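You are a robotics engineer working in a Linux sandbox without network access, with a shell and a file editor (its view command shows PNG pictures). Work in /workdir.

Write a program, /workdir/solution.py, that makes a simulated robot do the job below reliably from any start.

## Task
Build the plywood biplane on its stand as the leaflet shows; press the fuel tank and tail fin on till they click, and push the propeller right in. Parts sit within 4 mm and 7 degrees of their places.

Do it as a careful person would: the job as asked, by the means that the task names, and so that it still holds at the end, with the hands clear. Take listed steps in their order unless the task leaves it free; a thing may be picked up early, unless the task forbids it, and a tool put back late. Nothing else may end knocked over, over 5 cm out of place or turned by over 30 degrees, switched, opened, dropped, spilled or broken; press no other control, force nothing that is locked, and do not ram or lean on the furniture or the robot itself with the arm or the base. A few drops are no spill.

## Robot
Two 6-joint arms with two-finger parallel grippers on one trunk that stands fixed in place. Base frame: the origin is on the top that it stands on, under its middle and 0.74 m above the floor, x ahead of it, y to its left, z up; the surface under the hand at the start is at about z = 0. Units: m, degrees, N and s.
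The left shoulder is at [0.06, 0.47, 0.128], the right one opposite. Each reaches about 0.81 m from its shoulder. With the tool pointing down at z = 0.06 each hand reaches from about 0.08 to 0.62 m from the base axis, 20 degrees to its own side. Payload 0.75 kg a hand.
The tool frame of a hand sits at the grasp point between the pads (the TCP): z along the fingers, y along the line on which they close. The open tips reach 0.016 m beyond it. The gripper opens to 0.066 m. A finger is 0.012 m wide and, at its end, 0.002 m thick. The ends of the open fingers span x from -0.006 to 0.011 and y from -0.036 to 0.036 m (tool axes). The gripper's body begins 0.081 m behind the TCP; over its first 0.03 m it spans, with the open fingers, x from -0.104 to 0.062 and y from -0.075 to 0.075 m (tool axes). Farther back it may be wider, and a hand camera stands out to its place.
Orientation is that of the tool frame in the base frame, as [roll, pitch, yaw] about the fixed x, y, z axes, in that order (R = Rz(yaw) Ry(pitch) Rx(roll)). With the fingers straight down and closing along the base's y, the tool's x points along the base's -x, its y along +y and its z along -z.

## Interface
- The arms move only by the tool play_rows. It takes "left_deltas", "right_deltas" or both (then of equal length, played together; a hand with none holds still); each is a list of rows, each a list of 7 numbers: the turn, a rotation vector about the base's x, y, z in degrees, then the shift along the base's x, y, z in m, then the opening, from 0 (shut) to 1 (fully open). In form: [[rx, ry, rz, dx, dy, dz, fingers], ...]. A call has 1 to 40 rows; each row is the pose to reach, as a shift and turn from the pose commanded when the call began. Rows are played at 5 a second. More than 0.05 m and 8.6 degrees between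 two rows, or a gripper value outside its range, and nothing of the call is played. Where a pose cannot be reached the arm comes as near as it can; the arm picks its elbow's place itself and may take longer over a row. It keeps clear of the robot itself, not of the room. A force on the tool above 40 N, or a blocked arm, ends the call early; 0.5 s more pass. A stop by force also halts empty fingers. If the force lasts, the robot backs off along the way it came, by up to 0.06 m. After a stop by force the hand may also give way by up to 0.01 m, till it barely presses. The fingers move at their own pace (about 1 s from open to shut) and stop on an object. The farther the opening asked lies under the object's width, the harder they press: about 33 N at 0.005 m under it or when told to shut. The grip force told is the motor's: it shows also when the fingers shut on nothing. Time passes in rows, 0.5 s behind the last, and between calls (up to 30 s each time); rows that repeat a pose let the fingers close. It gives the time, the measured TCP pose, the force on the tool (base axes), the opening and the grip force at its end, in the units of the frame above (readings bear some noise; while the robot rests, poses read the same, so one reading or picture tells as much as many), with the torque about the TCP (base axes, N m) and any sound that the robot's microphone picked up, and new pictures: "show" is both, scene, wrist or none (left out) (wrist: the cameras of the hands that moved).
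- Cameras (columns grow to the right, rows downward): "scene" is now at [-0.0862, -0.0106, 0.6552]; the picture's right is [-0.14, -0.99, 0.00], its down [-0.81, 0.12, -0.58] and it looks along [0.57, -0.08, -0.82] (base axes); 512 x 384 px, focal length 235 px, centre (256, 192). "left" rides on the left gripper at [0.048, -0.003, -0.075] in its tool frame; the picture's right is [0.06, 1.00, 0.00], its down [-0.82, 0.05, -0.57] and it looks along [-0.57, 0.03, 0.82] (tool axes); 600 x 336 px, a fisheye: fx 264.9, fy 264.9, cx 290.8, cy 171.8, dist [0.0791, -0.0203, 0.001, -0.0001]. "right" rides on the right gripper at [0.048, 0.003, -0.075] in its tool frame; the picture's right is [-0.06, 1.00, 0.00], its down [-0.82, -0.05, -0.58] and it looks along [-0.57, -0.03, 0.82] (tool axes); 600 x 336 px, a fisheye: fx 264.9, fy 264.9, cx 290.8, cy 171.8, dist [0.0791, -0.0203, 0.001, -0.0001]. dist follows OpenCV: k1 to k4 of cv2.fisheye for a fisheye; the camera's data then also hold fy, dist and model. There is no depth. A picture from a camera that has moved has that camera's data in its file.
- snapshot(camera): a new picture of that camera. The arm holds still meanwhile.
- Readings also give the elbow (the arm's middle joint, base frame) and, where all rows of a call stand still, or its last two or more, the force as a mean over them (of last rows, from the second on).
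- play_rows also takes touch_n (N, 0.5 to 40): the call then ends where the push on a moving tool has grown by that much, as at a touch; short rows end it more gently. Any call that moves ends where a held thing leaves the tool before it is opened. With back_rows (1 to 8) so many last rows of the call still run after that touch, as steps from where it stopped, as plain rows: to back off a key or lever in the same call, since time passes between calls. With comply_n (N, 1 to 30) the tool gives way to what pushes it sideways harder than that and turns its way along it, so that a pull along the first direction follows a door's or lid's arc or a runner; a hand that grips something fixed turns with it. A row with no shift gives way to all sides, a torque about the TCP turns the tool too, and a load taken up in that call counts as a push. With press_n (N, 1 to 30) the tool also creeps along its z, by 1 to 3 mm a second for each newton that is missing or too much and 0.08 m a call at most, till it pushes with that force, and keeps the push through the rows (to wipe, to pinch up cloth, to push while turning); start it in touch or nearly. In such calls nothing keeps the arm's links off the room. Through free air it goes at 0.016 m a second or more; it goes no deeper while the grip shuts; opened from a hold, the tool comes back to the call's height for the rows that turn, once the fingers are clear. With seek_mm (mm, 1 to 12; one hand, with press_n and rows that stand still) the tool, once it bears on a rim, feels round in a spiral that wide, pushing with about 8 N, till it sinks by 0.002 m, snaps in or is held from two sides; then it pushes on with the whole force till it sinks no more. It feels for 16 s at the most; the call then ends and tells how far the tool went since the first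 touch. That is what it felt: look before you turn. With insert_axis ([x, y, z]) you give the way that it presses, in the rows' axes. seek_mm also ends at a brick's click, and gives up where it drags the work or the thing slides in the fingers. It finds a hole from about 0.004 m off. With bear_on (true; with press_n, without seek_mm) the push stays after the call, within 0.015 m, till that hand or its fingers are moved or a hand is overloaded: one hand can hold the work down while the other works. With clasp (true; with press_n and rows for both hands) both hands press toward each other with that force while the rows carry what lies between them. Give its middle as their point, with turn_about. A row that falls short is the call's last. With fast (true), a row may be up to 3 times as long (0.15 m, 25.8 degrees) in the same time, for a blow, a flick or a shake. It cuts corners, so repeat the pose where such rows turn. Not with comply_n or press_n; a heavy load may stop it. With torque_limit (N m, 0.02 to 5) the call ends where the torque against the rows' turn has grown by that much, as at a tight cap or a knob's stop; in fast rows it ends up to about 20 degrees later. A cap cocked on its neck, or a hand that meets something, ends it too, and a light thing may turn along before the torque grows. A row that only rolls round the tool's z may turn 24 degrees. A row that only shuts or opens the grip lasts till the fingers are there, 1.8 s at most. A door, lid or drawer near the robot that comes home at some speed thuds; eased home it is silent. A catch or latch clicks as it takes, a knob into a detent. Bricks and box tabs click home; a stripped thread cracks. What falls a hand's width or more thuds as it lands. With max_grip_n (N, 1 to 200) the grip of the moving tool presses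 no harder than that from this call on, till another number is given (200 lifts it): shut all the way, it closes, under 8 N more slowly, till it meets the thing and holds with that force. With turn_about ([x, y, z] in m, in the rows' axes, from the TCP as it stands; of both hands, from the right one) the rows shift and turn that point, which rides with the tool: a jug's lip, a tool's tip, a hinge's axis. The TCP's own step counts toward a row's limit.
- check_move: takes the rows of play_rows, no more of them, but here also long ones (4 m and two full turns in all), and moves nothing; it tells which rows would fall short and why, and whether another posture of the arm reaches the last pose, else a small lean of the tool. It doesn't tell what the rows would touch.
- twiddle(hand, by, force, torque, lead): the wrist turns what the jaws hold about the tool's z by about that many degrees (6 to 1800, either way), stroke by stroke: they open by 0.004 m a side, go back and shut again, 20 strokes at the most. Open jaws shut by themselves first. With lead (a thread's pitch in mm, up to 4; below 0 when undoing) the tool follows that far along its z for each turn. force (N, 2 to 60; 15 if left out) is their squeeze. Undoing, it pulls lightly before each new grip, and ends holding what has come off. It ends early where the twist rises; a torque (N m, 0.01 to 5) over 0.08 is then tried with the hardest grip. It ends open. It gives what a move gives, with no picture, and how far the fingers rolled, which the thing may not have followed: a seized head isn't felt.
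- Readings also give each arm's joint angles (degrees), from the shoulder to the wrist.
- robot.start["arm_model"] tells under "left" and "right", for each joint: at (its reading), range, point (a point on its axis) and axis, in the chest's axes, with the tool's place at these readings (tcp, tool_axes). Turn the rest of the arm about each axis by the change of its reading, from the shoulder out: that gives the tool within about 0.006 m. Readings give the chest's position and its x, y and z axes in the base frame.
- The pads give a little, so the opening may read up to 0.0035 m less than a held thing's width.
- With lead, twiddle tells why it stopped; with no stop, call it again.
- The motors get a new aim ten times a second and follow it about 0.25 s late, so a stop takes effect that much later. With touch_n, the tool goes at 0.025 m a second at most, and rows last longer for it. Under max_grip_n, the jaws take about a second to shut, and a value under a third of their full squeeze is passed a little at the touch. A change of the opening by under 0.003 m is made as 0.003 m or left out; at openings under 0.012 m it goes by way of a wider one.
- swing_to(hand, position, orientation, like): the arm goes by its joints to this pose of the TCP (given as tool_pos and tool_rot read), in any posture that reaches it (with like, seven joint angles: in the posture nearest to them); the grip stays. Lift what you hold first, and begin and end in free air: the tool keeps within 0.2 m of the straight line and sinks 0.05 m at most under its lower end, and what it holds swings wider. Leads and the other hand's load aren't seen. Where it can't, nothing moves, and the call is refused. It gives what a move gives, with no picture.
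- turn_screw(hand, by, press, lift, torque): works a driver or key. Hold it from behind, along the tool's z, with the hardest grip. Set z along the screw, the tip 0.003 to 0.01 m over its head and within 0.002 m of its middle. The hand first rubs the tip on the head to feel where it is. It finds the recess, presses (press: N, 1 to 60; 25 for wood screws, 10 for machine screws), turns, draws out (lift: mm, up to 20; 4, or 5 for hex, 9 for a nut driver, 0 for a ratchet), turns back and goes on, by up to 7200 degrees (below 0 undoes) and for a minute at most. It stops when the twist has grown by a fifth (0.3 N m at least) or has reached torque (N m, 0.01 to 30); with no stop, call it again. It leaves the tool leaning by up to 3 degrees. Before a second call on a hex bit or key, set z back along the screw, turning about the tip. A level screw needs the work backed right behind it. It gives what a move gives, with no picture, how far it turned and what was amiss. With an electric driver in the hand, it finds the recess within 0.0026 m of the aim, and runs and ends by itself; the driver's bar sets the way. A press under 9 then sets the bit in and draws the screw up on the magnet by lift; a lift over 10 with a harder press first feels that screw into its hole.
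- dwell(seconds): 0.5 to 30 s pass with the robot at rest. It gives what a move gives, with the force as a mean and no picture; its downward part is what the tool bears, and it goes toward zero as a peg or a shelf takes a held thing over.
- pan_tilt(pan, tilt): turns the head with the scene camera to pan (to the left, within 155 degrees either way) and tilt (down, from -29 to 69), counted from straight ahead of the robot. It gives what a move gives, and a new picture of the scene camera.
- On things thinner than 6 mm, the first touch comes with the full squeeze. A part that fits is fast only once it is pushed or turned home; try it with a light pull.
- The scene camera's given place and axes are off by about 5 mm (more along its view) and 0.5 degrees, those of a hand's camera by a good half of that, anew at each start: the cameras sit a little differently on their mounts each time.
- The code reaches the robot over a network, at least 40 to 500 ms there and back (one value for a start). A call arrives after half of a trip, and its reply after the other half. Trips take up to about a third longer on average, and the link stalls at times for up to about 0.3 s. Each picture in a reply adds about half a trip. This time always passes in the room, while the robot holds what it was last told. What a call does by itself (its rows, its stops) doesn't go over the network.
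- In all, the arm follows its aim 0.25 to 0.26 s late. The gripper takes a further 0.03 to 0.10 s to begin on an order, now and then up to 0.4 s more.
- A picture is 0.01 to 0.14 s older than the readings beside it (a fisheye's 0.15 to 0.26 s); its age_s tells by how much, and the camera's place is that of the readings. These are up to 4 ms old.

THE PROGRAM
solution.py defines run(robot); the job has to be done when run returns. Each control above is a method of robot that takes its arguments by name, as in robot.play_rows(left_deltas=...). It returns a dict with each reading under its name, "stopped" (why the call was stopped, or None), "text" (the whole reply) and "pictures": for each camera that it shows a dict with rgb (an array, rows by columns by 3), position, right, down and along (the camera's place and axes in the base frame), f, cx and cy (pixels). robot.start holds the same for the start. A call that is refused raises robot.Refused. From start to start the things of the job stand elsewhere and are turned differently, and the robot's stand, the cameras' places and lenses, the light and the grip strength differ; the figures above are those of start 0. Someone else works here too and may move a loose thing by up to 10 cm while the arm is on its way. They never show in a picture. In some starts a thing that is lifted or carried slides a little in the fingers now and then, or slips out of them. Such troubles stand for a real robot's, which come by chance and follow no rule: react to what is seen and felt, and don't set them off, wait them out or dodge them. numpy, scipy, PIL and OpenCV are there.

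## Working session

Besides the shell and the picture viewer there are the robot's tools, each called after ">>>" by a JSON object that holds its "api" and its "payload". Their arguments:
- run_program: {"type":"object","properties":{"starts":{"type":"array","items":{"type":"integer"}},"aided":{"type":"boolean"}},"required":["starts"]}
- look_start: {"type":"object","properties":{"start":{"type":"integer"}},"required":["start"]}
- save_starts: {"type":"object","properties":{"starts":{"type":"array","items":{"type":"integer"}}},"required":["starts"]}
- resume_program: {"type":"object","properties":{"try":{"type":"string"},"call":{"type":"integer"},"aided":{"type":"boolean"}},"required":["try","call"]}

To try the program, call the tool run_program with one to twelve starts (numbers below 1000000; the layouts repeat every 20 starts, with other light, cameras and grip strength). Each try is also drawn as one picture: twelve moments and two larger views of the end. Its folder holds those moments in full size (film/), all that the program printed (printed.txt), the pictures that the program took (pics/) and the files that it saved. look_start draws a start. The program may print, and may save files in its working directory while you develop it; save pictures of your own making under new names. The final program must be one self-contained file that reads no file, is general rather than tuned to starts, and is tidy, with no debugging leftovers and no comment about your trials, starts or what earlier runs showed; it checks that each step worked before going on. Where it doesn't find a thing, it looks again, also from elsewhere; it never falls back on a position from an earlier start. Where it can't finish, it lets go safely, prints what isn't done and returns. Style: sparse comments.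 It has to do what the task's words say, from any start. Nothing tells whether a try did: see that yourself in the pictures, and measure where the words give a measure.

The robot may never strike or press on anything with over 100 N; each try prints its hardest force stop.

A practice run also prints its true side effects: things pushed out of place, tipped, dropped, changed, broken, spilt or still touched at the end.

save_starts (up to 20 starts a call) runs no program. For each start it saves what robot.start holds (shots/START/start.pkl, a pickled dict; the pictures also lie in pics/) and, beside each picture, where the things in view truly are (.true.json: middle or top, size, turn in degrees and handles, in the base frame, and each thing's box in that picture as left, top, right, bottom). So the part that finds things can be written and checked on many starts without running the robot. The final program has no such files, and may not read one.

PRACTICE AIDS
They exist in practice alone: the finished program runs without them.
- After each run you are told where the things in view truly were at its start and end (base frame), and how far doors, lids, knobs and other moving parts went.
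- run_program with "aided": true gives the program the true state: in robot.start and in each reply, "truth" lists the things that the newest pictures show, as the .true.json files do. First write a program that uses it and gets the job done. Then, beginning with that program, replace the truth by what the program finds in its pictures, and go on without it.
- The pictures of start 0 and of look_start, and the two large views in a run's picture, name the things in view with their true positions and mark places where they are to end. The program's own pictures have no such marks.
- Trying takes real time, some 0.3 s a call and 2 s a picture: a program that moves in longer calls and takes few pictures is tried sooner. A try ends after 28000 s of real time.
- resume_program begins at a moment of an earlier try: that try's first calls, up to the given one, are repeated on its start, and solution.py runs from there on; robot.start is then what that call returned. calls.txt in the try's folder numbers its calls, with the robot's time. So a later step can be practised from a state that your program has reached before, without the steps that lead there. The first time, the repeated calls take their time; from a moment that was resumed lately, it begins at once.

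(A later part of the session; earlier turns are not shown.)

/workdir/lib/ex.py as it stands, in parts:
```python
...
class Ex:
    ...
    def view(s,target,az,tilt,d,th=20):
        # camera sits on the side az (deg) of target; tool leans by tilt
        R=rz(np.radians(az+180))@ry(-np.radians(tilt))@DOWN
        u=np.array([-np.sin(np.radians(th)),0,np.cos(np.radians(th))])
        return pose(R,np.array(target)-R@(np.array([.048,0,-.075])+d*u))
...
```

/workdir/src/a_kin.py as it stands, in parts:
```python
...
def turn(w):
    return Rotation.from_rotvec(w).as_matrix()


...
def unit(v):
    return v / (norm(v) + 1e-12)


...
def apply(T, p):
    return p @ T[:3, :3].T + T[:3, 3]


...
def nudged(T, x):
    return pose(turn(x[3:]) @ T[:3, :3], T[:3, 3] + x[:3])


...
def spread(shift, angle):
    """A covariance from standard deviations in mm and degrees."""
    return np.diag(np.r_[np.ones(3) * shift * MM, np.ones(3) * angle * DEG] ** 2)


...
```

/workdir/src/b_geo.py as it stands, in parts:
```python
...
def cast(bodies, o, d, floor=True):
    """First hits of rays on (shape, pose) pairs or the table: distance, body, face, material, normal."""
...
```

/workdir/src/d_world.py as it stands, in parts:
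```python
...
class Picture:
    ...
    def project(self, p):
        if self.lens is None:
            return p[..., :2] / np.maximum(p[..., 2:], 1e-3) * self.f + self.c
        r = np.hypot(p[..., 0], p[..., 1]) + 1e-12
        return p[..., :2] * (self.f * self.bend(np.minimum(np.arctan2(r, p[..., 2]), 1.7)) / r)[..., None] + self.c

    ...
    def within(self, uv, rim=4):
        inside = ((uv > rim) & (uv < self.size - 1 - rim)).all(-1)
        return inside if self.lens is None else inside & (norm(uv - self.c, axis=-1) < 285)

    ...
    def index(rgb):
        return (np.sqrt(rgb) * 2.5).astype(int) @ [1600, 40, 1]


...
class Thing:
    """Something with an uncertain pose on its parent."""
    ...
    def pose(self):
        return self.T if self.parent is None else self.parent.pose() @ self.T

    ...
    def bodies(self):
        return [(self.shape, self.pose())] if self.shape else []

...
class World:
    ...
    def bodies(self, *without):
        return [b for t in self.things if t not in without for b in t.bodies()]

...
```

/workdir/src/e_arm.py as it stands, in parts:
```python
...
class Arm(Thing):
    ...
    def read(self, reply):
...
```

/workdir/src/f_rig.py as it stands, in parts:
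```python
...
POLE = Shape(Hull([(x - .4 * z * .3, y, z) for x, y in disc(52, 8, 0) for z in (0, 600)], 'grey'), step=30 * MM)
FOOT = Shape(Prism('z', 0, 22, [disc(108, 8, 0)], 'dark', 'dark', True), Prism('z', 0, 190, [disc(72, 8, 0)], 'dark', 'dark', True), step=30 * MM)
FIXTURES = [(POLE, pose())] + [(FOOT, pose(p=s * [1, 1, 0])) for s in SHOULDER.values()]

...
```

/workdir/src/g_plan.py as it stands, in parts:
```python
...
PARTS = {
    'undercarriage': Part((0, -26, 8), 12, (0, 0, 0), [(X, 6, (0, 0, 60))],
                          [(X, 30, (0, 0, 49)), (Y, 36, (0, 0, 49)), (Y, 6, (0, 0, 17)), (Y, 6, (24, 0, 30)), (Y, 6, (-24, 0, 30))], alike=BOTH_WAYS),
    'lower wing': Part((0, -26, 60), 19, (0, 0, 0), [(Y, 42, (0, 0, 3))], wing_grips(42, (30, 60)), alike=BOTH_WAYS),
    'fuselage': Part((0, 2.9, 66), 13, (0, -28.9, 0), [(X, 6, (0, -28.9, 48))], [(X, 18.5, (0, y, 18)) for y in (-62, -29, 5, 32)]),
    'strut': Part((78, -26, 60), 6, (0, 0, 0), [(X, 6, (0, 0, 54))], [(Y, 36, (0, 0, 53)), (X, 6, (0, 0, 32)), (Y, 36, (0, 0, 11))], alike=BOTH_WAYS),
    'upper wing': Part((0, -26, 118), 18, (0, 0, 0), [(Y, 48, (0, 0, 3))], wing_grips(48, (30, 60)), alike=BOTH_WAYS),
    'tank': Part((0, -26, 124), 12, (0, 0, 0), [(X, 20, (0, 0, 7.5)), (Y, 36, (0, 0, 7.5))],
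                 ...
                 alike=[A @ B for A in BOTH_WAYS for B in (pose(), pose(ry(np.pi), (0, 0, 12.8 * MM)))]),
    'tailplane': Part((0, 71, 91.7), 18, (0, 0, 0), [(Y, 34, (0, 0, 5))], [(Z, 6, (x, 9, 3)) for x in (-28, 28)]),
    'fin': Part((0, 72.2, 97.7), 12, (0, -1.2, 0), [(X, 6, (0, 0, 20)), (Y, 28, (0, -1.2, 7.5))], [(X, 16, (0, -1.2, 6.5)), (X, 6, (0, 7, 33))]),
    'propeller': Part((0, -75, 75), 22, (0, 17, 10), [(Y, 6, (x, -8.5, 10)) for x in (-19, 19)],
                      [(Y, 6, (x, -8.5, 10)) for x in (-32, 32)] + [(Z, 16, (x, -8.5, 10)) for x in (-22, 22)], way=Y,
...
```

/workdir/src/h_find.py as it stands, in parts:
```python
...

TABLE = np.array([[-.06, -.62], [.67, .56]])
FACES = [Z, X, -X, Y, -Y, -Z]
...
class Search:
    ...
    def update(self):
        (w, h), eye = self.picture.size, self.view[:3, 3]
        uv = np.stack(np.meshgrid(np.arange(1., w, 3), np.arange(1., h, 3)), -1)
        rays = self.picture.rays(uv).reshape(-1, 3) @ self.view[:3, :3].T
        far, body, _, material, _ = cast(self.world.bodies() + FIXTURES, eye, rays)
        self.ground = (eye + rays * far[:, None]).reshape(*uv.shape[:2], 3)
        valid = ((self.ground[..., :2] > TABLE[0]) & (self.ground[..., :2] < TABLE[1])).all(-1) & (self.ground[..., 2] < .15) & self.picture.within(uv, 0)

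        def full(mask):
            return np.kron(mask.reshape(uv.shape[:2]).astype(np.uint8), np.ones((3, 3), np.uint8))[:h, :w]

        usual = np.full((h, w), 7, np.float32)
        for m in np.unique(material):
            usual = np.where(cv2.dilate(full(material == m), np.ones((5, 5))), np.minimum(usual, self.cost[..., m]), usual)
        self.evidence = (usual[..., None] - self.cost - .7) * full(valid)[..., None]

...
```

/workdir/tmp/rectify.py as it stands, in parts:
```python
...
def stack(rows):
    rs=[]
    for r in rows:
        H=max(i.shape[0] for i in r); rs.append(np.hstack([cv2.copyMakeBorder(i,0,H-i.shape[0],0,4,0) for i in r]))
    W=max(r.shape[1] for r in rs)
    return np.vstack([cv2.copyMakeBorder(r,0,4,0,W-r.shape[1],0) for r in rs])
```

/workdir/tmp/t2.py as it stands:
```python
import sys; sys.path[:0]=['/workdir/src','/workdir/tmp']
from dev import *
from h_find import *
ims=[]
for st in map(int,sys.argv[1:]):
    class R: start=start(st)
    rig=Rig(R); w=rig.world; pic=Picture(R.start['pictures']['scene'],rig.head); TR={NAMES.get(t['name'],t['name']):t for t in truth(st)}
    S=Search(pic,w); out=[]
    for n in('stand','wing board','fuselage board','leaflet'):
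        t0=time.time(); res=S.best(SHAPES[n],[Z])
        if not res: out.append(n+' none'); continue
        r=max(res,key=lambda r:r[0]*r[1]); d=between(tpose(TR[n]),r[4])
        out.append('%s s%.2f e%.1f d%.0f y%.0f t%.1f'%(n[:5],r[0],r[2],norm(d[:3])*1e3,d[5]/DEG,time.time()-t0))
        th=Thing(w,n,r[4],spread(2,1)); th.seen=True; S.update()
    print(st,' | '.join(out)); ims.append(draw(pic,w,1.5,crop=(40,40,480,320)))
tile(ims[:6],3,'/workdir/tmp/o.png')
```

View /workdir/tmp/o.png

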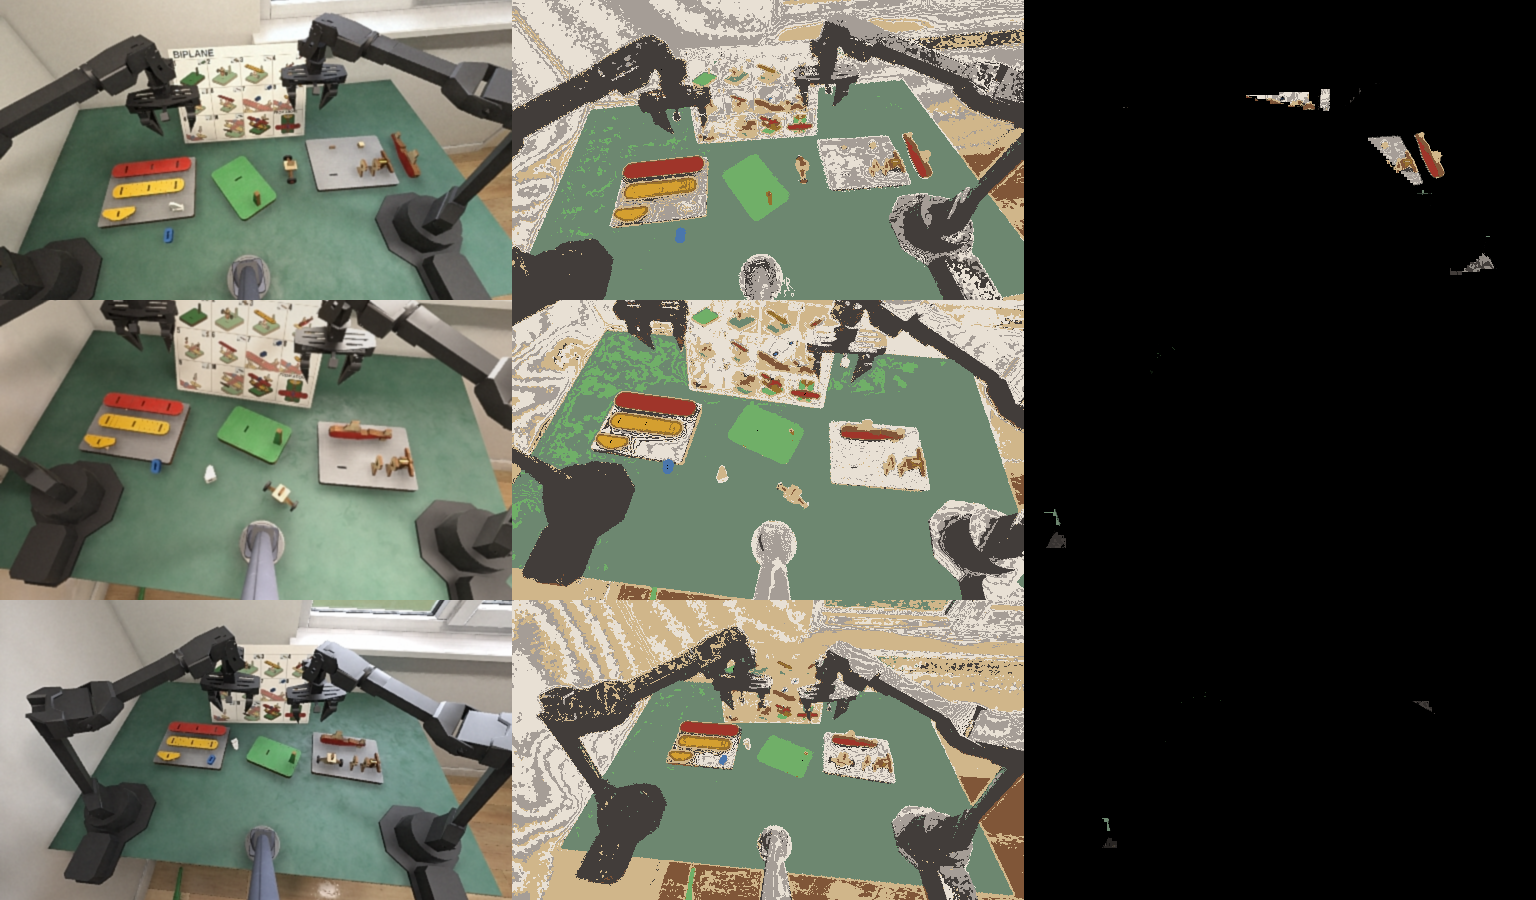

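```bash
cd /workdir && export OMP_NUM_THREADS=1 && python3 - <<'E'
s=open('/workdir/src/h_find.py').read()
s=s.replace("self.world.bodies() + FIXTURES, eye","self.world.bodies() + FEET, eye").replace("np.array([[-.06, -.62], [.67, .56]])","np.array([[-.02, -.62], [.67, .56]])")
s=s.replace("(self.ground[..., 2] < .15) & self.picture.within(uv, 0)","(self.ground[..., 2] < .15)\n        valid &= self.picture.within(uv, 0) & (norm(self.ground, axis=-1) > .06)")
open('/workdir/src/h_find.py','w').write(s)
s=open('/workdir/src/f_rig.py').read()
s=s.replace("FIXTURES = [(POLE, pose())] + [(FOOT, pose(p=s * [1, 1, 0])) for s in SHOULDER.values()]","FEET = [(FOOT, pose(p=s * [1, 1, 0])) for s in SHOULDER.values()]\nFIXTURES = FEET + [(POLE, pose())]")
open('/workdir/src/f_rig.py','w').write(s)
E
python3 tmp/t2.py $(seq 0 19)
```

```text
0 stand s0.97 e5.4 d8 y-0 t0.1 | wing  s0.89 e3.1 d631 y179 t0.1 | fusel s0.45 e1.6 d625 y-178 t0.2 | leafl s0.82 e1.3 d11 y0 t0.2
1 stand s0.93 e5.1 d10 y-0 t0.1 | wing  s0.89 e2.2 d583 y-169 t0.2 | fusel s0.46 e1.6 d473 y-173 t0.2 | leaflet none
2 stand s0.85 e5.1 d9 y0 t0.2 | wing  s0.76 e1.9 d631 y-176 t0.2 | fusel s0.44 e1.4 d653 y177 t0.3 | leafl s0.39 e0.7 d26 y-9 t0.2
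3 stand s0.94 e5.3 d8 y-0 t0.2 | wing  s0.88 e3.7 d608 y-162 t0.2 | fusel s0.44 e1.5 d602 y-17 t0.3 | leafl s0.74 e0.7 d6 y-2 t0.2
4 stand s0.92 e2.7 d14 y-1 t0.2 | wing  s0.86 e4.1 d547 y180 t0.2 | fusel s0.25 e1.8 d274 y95 t0.3 | leafl s0.41 e0.3 d755 y176 t0.3
5 stand s0.96 e4.7 d8 y2 t0.1 | wing  s0.82 e1.7 d589 y177 t0.1 | fusel s0.52 e0.8 d592 y-177 t0.3 | leafl s0.67 e0.2 d113 y-180 t0.1
6 stand s0.92 e5.4 d7 y-0 t0.1 | wing  s0.81 e2.0 d536 y-160 t0.2 | fusel s0.44 e1.4 d455 y123 t0.3 | leafl s0.71 e0.3 d8 y-1 t0.1
7 stand s0.98 e5.1 d8 y-0 t0.1 | wing  s0.89 e2.0 d609 y172 t0.2 | fusel s0.71 e2.3 d497 y176 t0.2 | leaflet none
8 stand s0.89 e4.9 d10 y-0 t0.2 | wing  s0.84 e2.2 d581 y-172 t0.2 | fusel s0.44 e1.3 d515 y-63 t0.3 | leafl s0.38 e0.3 d274 y-100 t0.2
9 stand s0.91 e4.5 d3 y-0 t0.2 | wing  s0.66 e1.1 d615 y153 t0.1 | fusel s0.55 e0.7 d379 y-102 t0.2 | leaflet none
10 stand s0.88 e4.1 d10 y-0 t0.2 | wing  s0.87 e1.6 d563 y-176 t0.1 | fusel s0.41 e-0.1 d503 y-94 t0.2 | leafl s0.59 e0.2 d291 y-100 t0.2
11 stand s0.94 e5.0 d6 y0 t0.1 | wing  s0.84 e2.5 d613 y-179 t0.1 | fusel s0.51 e3.4 d514 y102 t0.2 | leafl s0.45 e0.9 d195 y57 t0.2
12 stand s0.98 e5.1 d5 y-0 t0.1 | wing  s0.85 e1.8 d577 y-174 t0.1 | fusel s0.45 e1.0 d579 y-5 t0.2 | leafl s0.36 e0.1 d123 y-172 t0.2
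13 stand s0.93 e4.5 d3 y0 t0.2 | wing  s0.34 e1.6 d382 y-173 t0.1 | fusel s0.44 e0.8 d608 y-178 t0.2 | leafl s0.26 e0.0 d370 y-157 t0.1
14 stand s0.96 e5.1 d4 y0 t0.2 | wing  s0.84 e1.7 d547 y172 t0.2 | fusel s0.47 e1.7 d559 y-171 t0.2 | leafl s0.61 e1.0 d168 y92 t0.2
15 stand s0.96 e4.5 d3 y-1 t0.1 | wing  s0.75 e2.3 d548 y167 t0.2 | fusel s0.44 e2.1 d524 y27 t0.2 | leafl s0.38 e0.8 d178 y92 t0.2
16 stand s0.91 e4.9 d5 y-0 t0.1 | wing  s0.84 e2.7 d584 y164 t0.2 | fusel s0.49 e2.6 d506 y22 t0.2 | leafl s0.23 e0.4 d537 y-68 t0.2
17 stand s0.92 e5.2 d6 y0 t0.2 | wing  s0.73 e0.6 d626 y-177 t0.2 | fusel s0.30 e0.5 d417 y5 t0.2 | leafl s0.30 e0.1 d134 y-162 t0.1
18 stand s0.93 e5.3 d2 y-1 t0.1 | wing  s0.78 e3.4 d598 y167 t0.2 | fusel s0.42 e2.5 d422 y14 t0.2 | leafl s0.56 e0.2 d161 y-2 t0.2
19 stand s0.95 e5.4 d4 y-0 t0.1 | wing  s0.91 e3.6 d611 y150 t0.2 | fusel s0.45 e1.4 d609 y31 t0.2 | leafl s0.83 e0.6 d14 y0 t0.2
```

View /workdir/tmp/o.png

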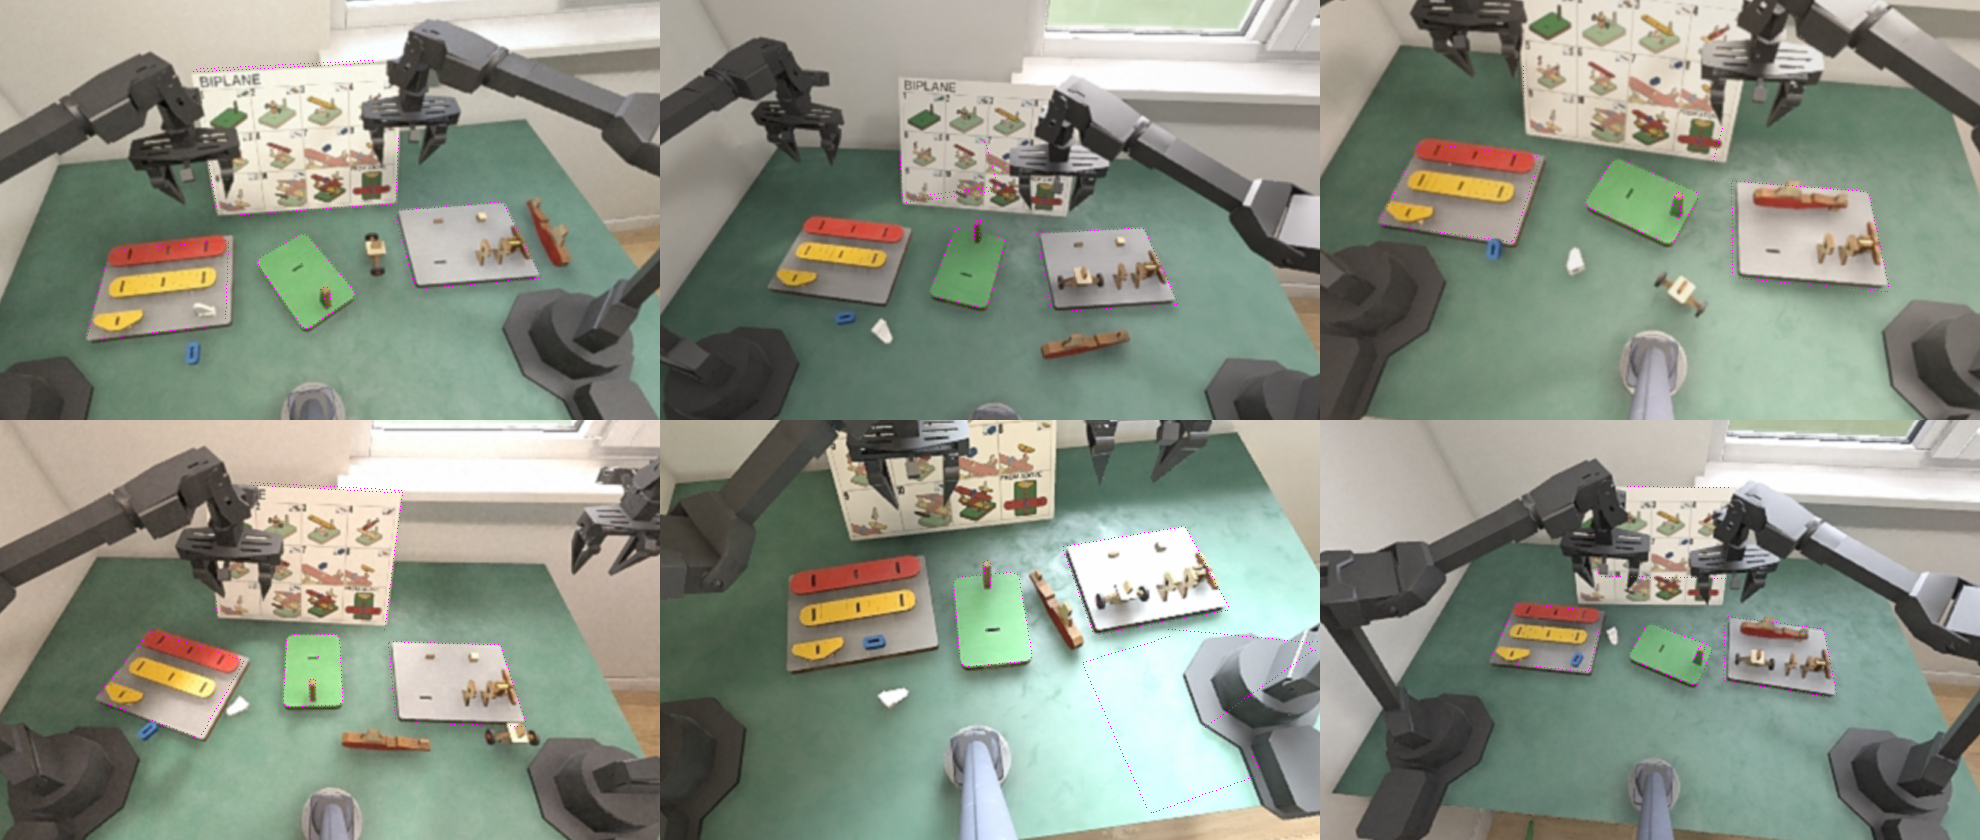

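```bash
cd /workdir && export OMP_NUM_THREADS=1 && cat > src/h_find.py <<'E'
from g_plan import *
# ---------------------------------------------------------------- finding things

TABLE = np.array([[-.02, -.62], [.67, .56]])
FACES = [Z, X, -X, Y, -Y, -Z]
SLANTS = [unit(np.array(v, float)) for v in np.array(np.meshgrid(*[[-1, 0, 1]] * 3)).reshape(3, -1).T if abs(v).sum() > 1]


def holder(name, x, y, z, yaw=0):
    return name, pose(rz(yaw * DEG), np.array([x, y, z]) * MM)


HOLDERS = {'wing board': [holder('upper wing', 0, 68, 25), holder('lower wing', 0, -5, 25), holder('tailplane', -72, -76, 25)],
           'fuselage board': [holder('strut', 16.5, -46, 4), holder('strut', 54.5, -46, 4), holder('propeller', 90.5, -30, 33, 90),
                              holder('fuselage', -15.4, 52, 16, -90), holder('undercarriage', -66, -48, 4)]}


def upright(up):
    return rx(np.pi) if up @ Z < -.99 else turn(unit(np.cross(up, Z)) * np.arccos(up @ Z))


def laden(name, T):
    return [(SHAPES[name], T)] + [(SHAPES[n], T @ B) for n, B in HOLDERS.get(name, [])[:3]]


class Search:
    """Where a picture differs from what is known, and how a missing thing would explain that."""

    def __init__(self, picture, world):
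        self.picture, self.world = picture, world
        self.cost = np.minimum(picture.table[Picture.index(picture.image)], 7).astype(np.float32)
        self.update()

    def update(self):
        self.view, self.known = self.picture.camera.pose(), self.world.bodies() + FEET
        (w, h), eye = self.picture.size, self.view[:3, 3]
        uv = np.stack(np.meshgrid(np.arange(1., w + 1, 3), np.arange(1., h + 1, 3)), -1)
        rays = self.picture.rays(uv).reshape(-1, 3) @ self.view[:3, :3].T
        far, body, _, material, _ = cast(self.known, eye, rays)
        self.ground = (eye + rays * far[:, None]).reshape(*uv.shape[:2], 3)
        valid = ((self.ground[..., :2] > TABLE[0]) & (self.ground[..., :2] < TABLE[1])).all(-1) & self.picture.within(uv, 0)
        valid &= (norm(self.ground, axis=-1) > .06) & np.array([s.hi[2] < .1 for s, _ in self.known] + [True])[body].reshape(valid.shape)

        def full(mask):
            return np.kron(mask.reshape(valid.shape).astype(np.uint8), np.ones((3, 3), np.uint8))[:h, :w]

        usual = np.full((h, w), 7, np.float32)
        for m in np.unique(material):
            usual = np.where(cv2.dilate(full(material == m), np.ones((5, 5))), np.minimum(usual, self.cost[..., m]), usual)
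        self.evidence = (usual[..., None] - self.cost - .7) * full(valid)[..., None]

    def blobs(self, shape):
        main = [m for m in shape.materials if MATERIALS[m] not in ('dark', 'edge')]
        worth = (self.evidence[..., shape.materials].max(-1) > 1.5).astype(np.uint8)
        count, labels, boxes, middles = cv2.connectedComponentsWithStats(cv2.morphologyEx(worth, cv2.MORPH_CLOSE, np.ones((3, 3))))
        total = np.bincount(labels.ravel(), (self.evidence[..., main].max(-1) > 1.5).ravel(), count)
        found = []
        for k in np.argsort(-total[1:])[:12] + 1:
            u, v = middles[k].astype(int) // 3
            point = self.ground[v, u]
            share = total[k] * (norm(point - self.view[:3, 3]) / self.picture.f) ** 2 / shape.area
            if share > .03:
                found.append((abs(np.log(share / .5)), point, boxes[k, :4]))
        return [f[1:] for f in sorted(found, key=lambda f: f[0])[:4]]

    def guesses(self, name, point, box, ups):
        """Slides the thing's silhouettes over one blob."""
        shape, eye, half = SHAPES[name], self.view[:3, 3], 14 if name in PARTS else 22
        ahead = unit(point - eye)
        right = unit(np.cross(ahead, self.view[:3, 1]))
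        axes = np.array([right, np.cross(ahead, right), ahead])
        pitch = shape.radius / half / (norm(point - eye) - .02)
        reach = half + int(min(max(box[2:]) / 2 / self.picture.f / pitch, 50)) + 3

        def fan(n):
            d = np.stack([*np.meshgrid(*[np.arange(-n, n + 1) * pitch] * 2), np.ones((2 * n + 1,) * 2)], -1) @ axes
            return d / norm(d, axis=-1, keepdims=True)

        wide, narrow = fan(reach), fan(half).reshape(-1, 3)
        uv = self.picture.project(wide @ self.view[:3, :3]).astype(np.float32)
        blur = max(pitch * self.picture.f * .4, .3)
        maps = {m: cv2.remap(cv2.GaussianBlur(self.evidence[..., m], (0, 0), blur), uv[..., 0], uv[..., 1], cv2.INTER_LINEAR)
                for s, _ in laden(name, pose()) for m in s.materials}
        found = []
        for up in ups:
            for yaw in np.arange(0, 360, 20 if shape.radius < .04 else 10):
                R = rz(yaw * DEG) @ upright(up)
                height = shape.mid @ R[2] + (point[2] - (shape.corners @ R[2]).min() if name in PARTS else 0)

                def placed(d):
                    return pose(R, eye + d * (height - eye[2]) / min(d[2], -.05) - R @ shape.mid)

                _, body, _, material, _ = cast(laden(name, placed(ahead)), eye, narrow, floor=False)
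                material = np.where(body >= 0, material, -1).reshape(2 * half + 1, -1)
                score = sum(cv2.matchTemplate(maps[m], (material == m).astype(np.float32), cv2.TM_CCORR) for m in maps)
                v, u = np.unravel_index(score.argmax(), score.shape)
                found.append((score[v, u] * (pitch * self.picture.f) ** 2, placed(wide[v + half, u + half])))
        return found

    def agreement(self, name, T, rays=3000):
        """The evidence under the thing's silhouette, in all and on average, and how much of it is in view."""
        own = laden(name, T)
        uv = self.picture.project(apply(inv(self.view) @ T, SHAPES[name].skin))
        lo, hi = np.maximum(uv.min(0), 0), np.minimum(uv.max(0), self.picture.size - 1)
        step = max(1, np.sqrt(np.prod(np.maximum(hi - lo, 0)) / rays))
        grid = np.stack(np.meshgrid(np.arange(lo[0], hi[0], step), np.arange(lo[1], hi[1], step)), -1).reshape(-1, 2).round()
        _, body, _, material, _ = cast(own + self.known, self.view[:3, 3], self.picture.rays(grid) @ self.view[:3, :3].T)
        mine = (body >= 0) & (body < len(own))
        u, v = grid[mine].astype(int).T
        evidence = self.evidence[v, u, material[mine]].sum()
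        return evidence * step ** 2, evidence / max(len(u), 1), self.picture.within(uv, 0).mean()

    def candidates(self, name, ups, hunches=()):
        shape, tried, results = SHAPES[name], [], []
        guesses = [g for point, box in self.blobs(shape) for g in self.guesses(name, point, box, ups)]
        guesses = sorted(guesses + [(self.agreement(name, T, 500)[0] * 1.3, T) for T in hunches], key=lambda g: -g[0])
        for score, T in guesses[:150]:
            corners = np.vstack([apply(B, s.corners) for s, B in laden(name, T)])
            if score <= max(.4 * guesses[0][0], 0) or len(tried) == 10:
                break
            if any(norm(corners[::2, None] - other, axis=2).min(1).max() < min(.3 * shape.radius, .025) for other in tried):
                continue
            tried.append(corners)
            free = np.array([1, 1, 1] if name in PARTS else [.02, .02, 1])
            for k in (1, .4):
                centre = apply(T, shape.mid)
                cov = spread(free[::-1].clip(None, 1)[[0, 0, 2]] * shape.radius * 70 * k, free * min(.3 / shape.radius + 2, 13) * k)
                ray = unit(centre - self.view[:3, 3])
                cov[:3, :3] += np.outer(ray, ray) * (.012 * k * free[0]) ** 2
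                fit = Fit(self.picture, laden(name, T), self.known, centre, cov)
                T = nudged(pose(p=centre), fit.motion) @ pose(p=-centre) @ T
                if fit.support < .25:
                    break
            results.append((fit.support, *self.agreement(name, T), T, fit))
        return results
E
python3 - <<'E'
s=open('/workdir/tmp/t2.py').read()
s=s.replace("res=S.best(SHAPES[n],[Z])","res=S.candidates(n,[Z]) if n!='leaflet' else S.candidates(n,[],[pose(rz(a*DEG),(x,y,0)) for x in np.arange(.47,.67,.03) for y in np.arange(-.24,.25,.04) for a in(-105,-90,-75)])")
s=s.replace("th=Thing(w,n,r[4],spread(2,1))","[Thing(w,m,r[4]@B,spread(2,1)) for m,B in HOLDERS.get(n,[])[:3]]; th=Thing(w,n,r[4],spread(2,1))")
open('/workdir/tmp/t2.py','w').write(s)
E
python3 tmp/t2.py $(seq 0 19)
```

```text
0 stand s0.97 e5.4 d9 y-1 t0.1 | wing  s0.92 e3.9 d10 y-0 t0.2 | fusel s0.93 e4.1 d11 y-0 t0.5 | leafl s0.88 e1.3 d10 y1 t0.5
1 stand s0.92 e5.1 d11 y-0 t0.1 | wing  s0.86 e3.2 d12 y-1 t0.3 | fusel s0.92 e3.4 d8 y1 t0.5 | leafl s0.88 e0.5 d10 y1 t0.4
2 stand s0.88 e5.1 d8 y0 t0.2 | wing  s0.87 e3.9 d7 y0 t0.3 | fusel s0.89 e3.0 d12 y-0 t0.5 | leafl s0.71 e0.9 d9 y-0 t0.6
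3 stand s0.91 e5.3 d7 y-0 t0.2 | wing  s0.83 e4.0 d9 y0 t0.3 | fusel s0.95 e4.9 d7 y0 t0.5 | leafl s0.78 e0.7 d6 y-1 t0.4
4 stand s0.93 e2.8 d14 y-1 t0.2 | wing  s0.83 e3.7 d16 y-1 t0.5 | fusel s0.89 e4.9 d15 y-1 t0.6 | leafl s0.84 e0.5 d17 y-1 t0.5
5 stand s0.98 e4.7 d9 y1 t0.1 | wing  s0.83 e3.0 d13 y-1 t0.2 | fusel s0.88 e2.6 d9 y1 t0.4 | leafl s0.77 e0.5 d10 y1 t0.5
6 stand s0.92 e5.4 d6 y-0 t0.2 | wing  s0.86 e3.6 d8 y0 t0.2 | fusel s0.88 e3.1 d7 y-1 t0.5 | leafl s0.69 e0.3 d8 y-1 t0.5
7 stand s0.94 e5.1 d9 y-0 t0.1 | wing  s0.95 e4.0 d10 y-0 t0.3 | fusel s0.94 e3.2 d8 y-0 t0.5 | leafl s0.91 e1.1 d10 y1 t0.5
8 stand s0.84 e4.9 d9 y-0 t0.2 | wing  s0.80 e3.3 d9 y-0 t0.3 | fusel s0.92 e3.1 d10 y0 t0.6 | leafl s0.96 e0.6 d15 y-1 t0.5
9 stand s0.86 e4.4 d4 y-0 t0.3 | wing  s0.70 e2.4 d2 y0 t0.3 | fusel s0.86 e2.2 d7 y0 t0.6 | leafl s0.71 e0.2 d2 y-0 t0.4
10 stand s0.86 e4.1 d10 y-0 t0.3 | wing  s0.75 e3.0 d13 y0 t0.4 | fusel s0.92 e2.6 d9 y-0 t0.5 | leafl s0.75 e0.4 d10 y-0 t0.6
11 stand s0.96 e5.0 d6 y0 t0.2 | wing  s0.92 e4.0 d9 y-0 t0.3 | fusel s0.94 e3.7 d4 y1 t0.6 | leafl s0.80 e1.5 d17 y4 t0.5
12 stand s0.97 e5.1 d5 y-0 t0.2 | wing  s0.68 e3.2 d5 y0 t0.3 | fusel s0.89 e2.9 d7 y0 t0.5 | leafl s0.83 e0.3 d5 y0 t0.5
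13 stand s0.93 e4.5 d3 y0 t0.3 | wing  s0.83 e3.2 d5 y0 t0.2 | fusel s0.29 e1.3 d405 y-12 t0.6 | leaflet none
14 stand s0.95 e5.1 d4 y0 t0.2 | wing  s0.84 e4.0 d5 y0 t0.5 | fusel s0.88 e3.0 d5 y1 t0.6 | leafl s0.75 e0.7 d4 y0 t0.5
15 stand s0.96 e4.5 d3 y0 t0.2 | wing  s0.84 e3.9 d5 y0 t0.6 | fusel s0.87 e3.6 d3 y0 t0.6 | leafl s0.76 e1.0 d2 y-1 t0.5
16 stand s0.95 e4.9 d4 y-0 t0.1 | wing  s0.92 e4.0 d7 y0 t0.3 | fusel s0.87 e3.7 d4 y-0 t0.5 | leafl s0.76 e1.0 d6 y2 t0.5
17 stand s0.93 e5.1 d7 y0 t0.3 | wing  s0.66 e2.4 d10 y-1 t0.4 | fusel s0.79 e1.5 d6 y0 t0.6 | leafl s0.40 e0.0 d106 y-13 t0.4
18 stand s0.94 e5.2 d2 y-1 t0.2 | wing  s0.76 e3.3 d0 y-1 t0.3 | fusel s0.96 e4.3 d3 y-0 t0.6 | leafl s0.75 e0.7 d4 y2 t0.5
19 stand s0.97 e5.4 d3 y-0 t0.1 | wing  s0.84 e3.9 d2 y1 t0.3 | fusel s0.94 e4.7 d8 y-0 t0.5 | leafl s0.93 e0.6 d4 y-0 t0.4
```

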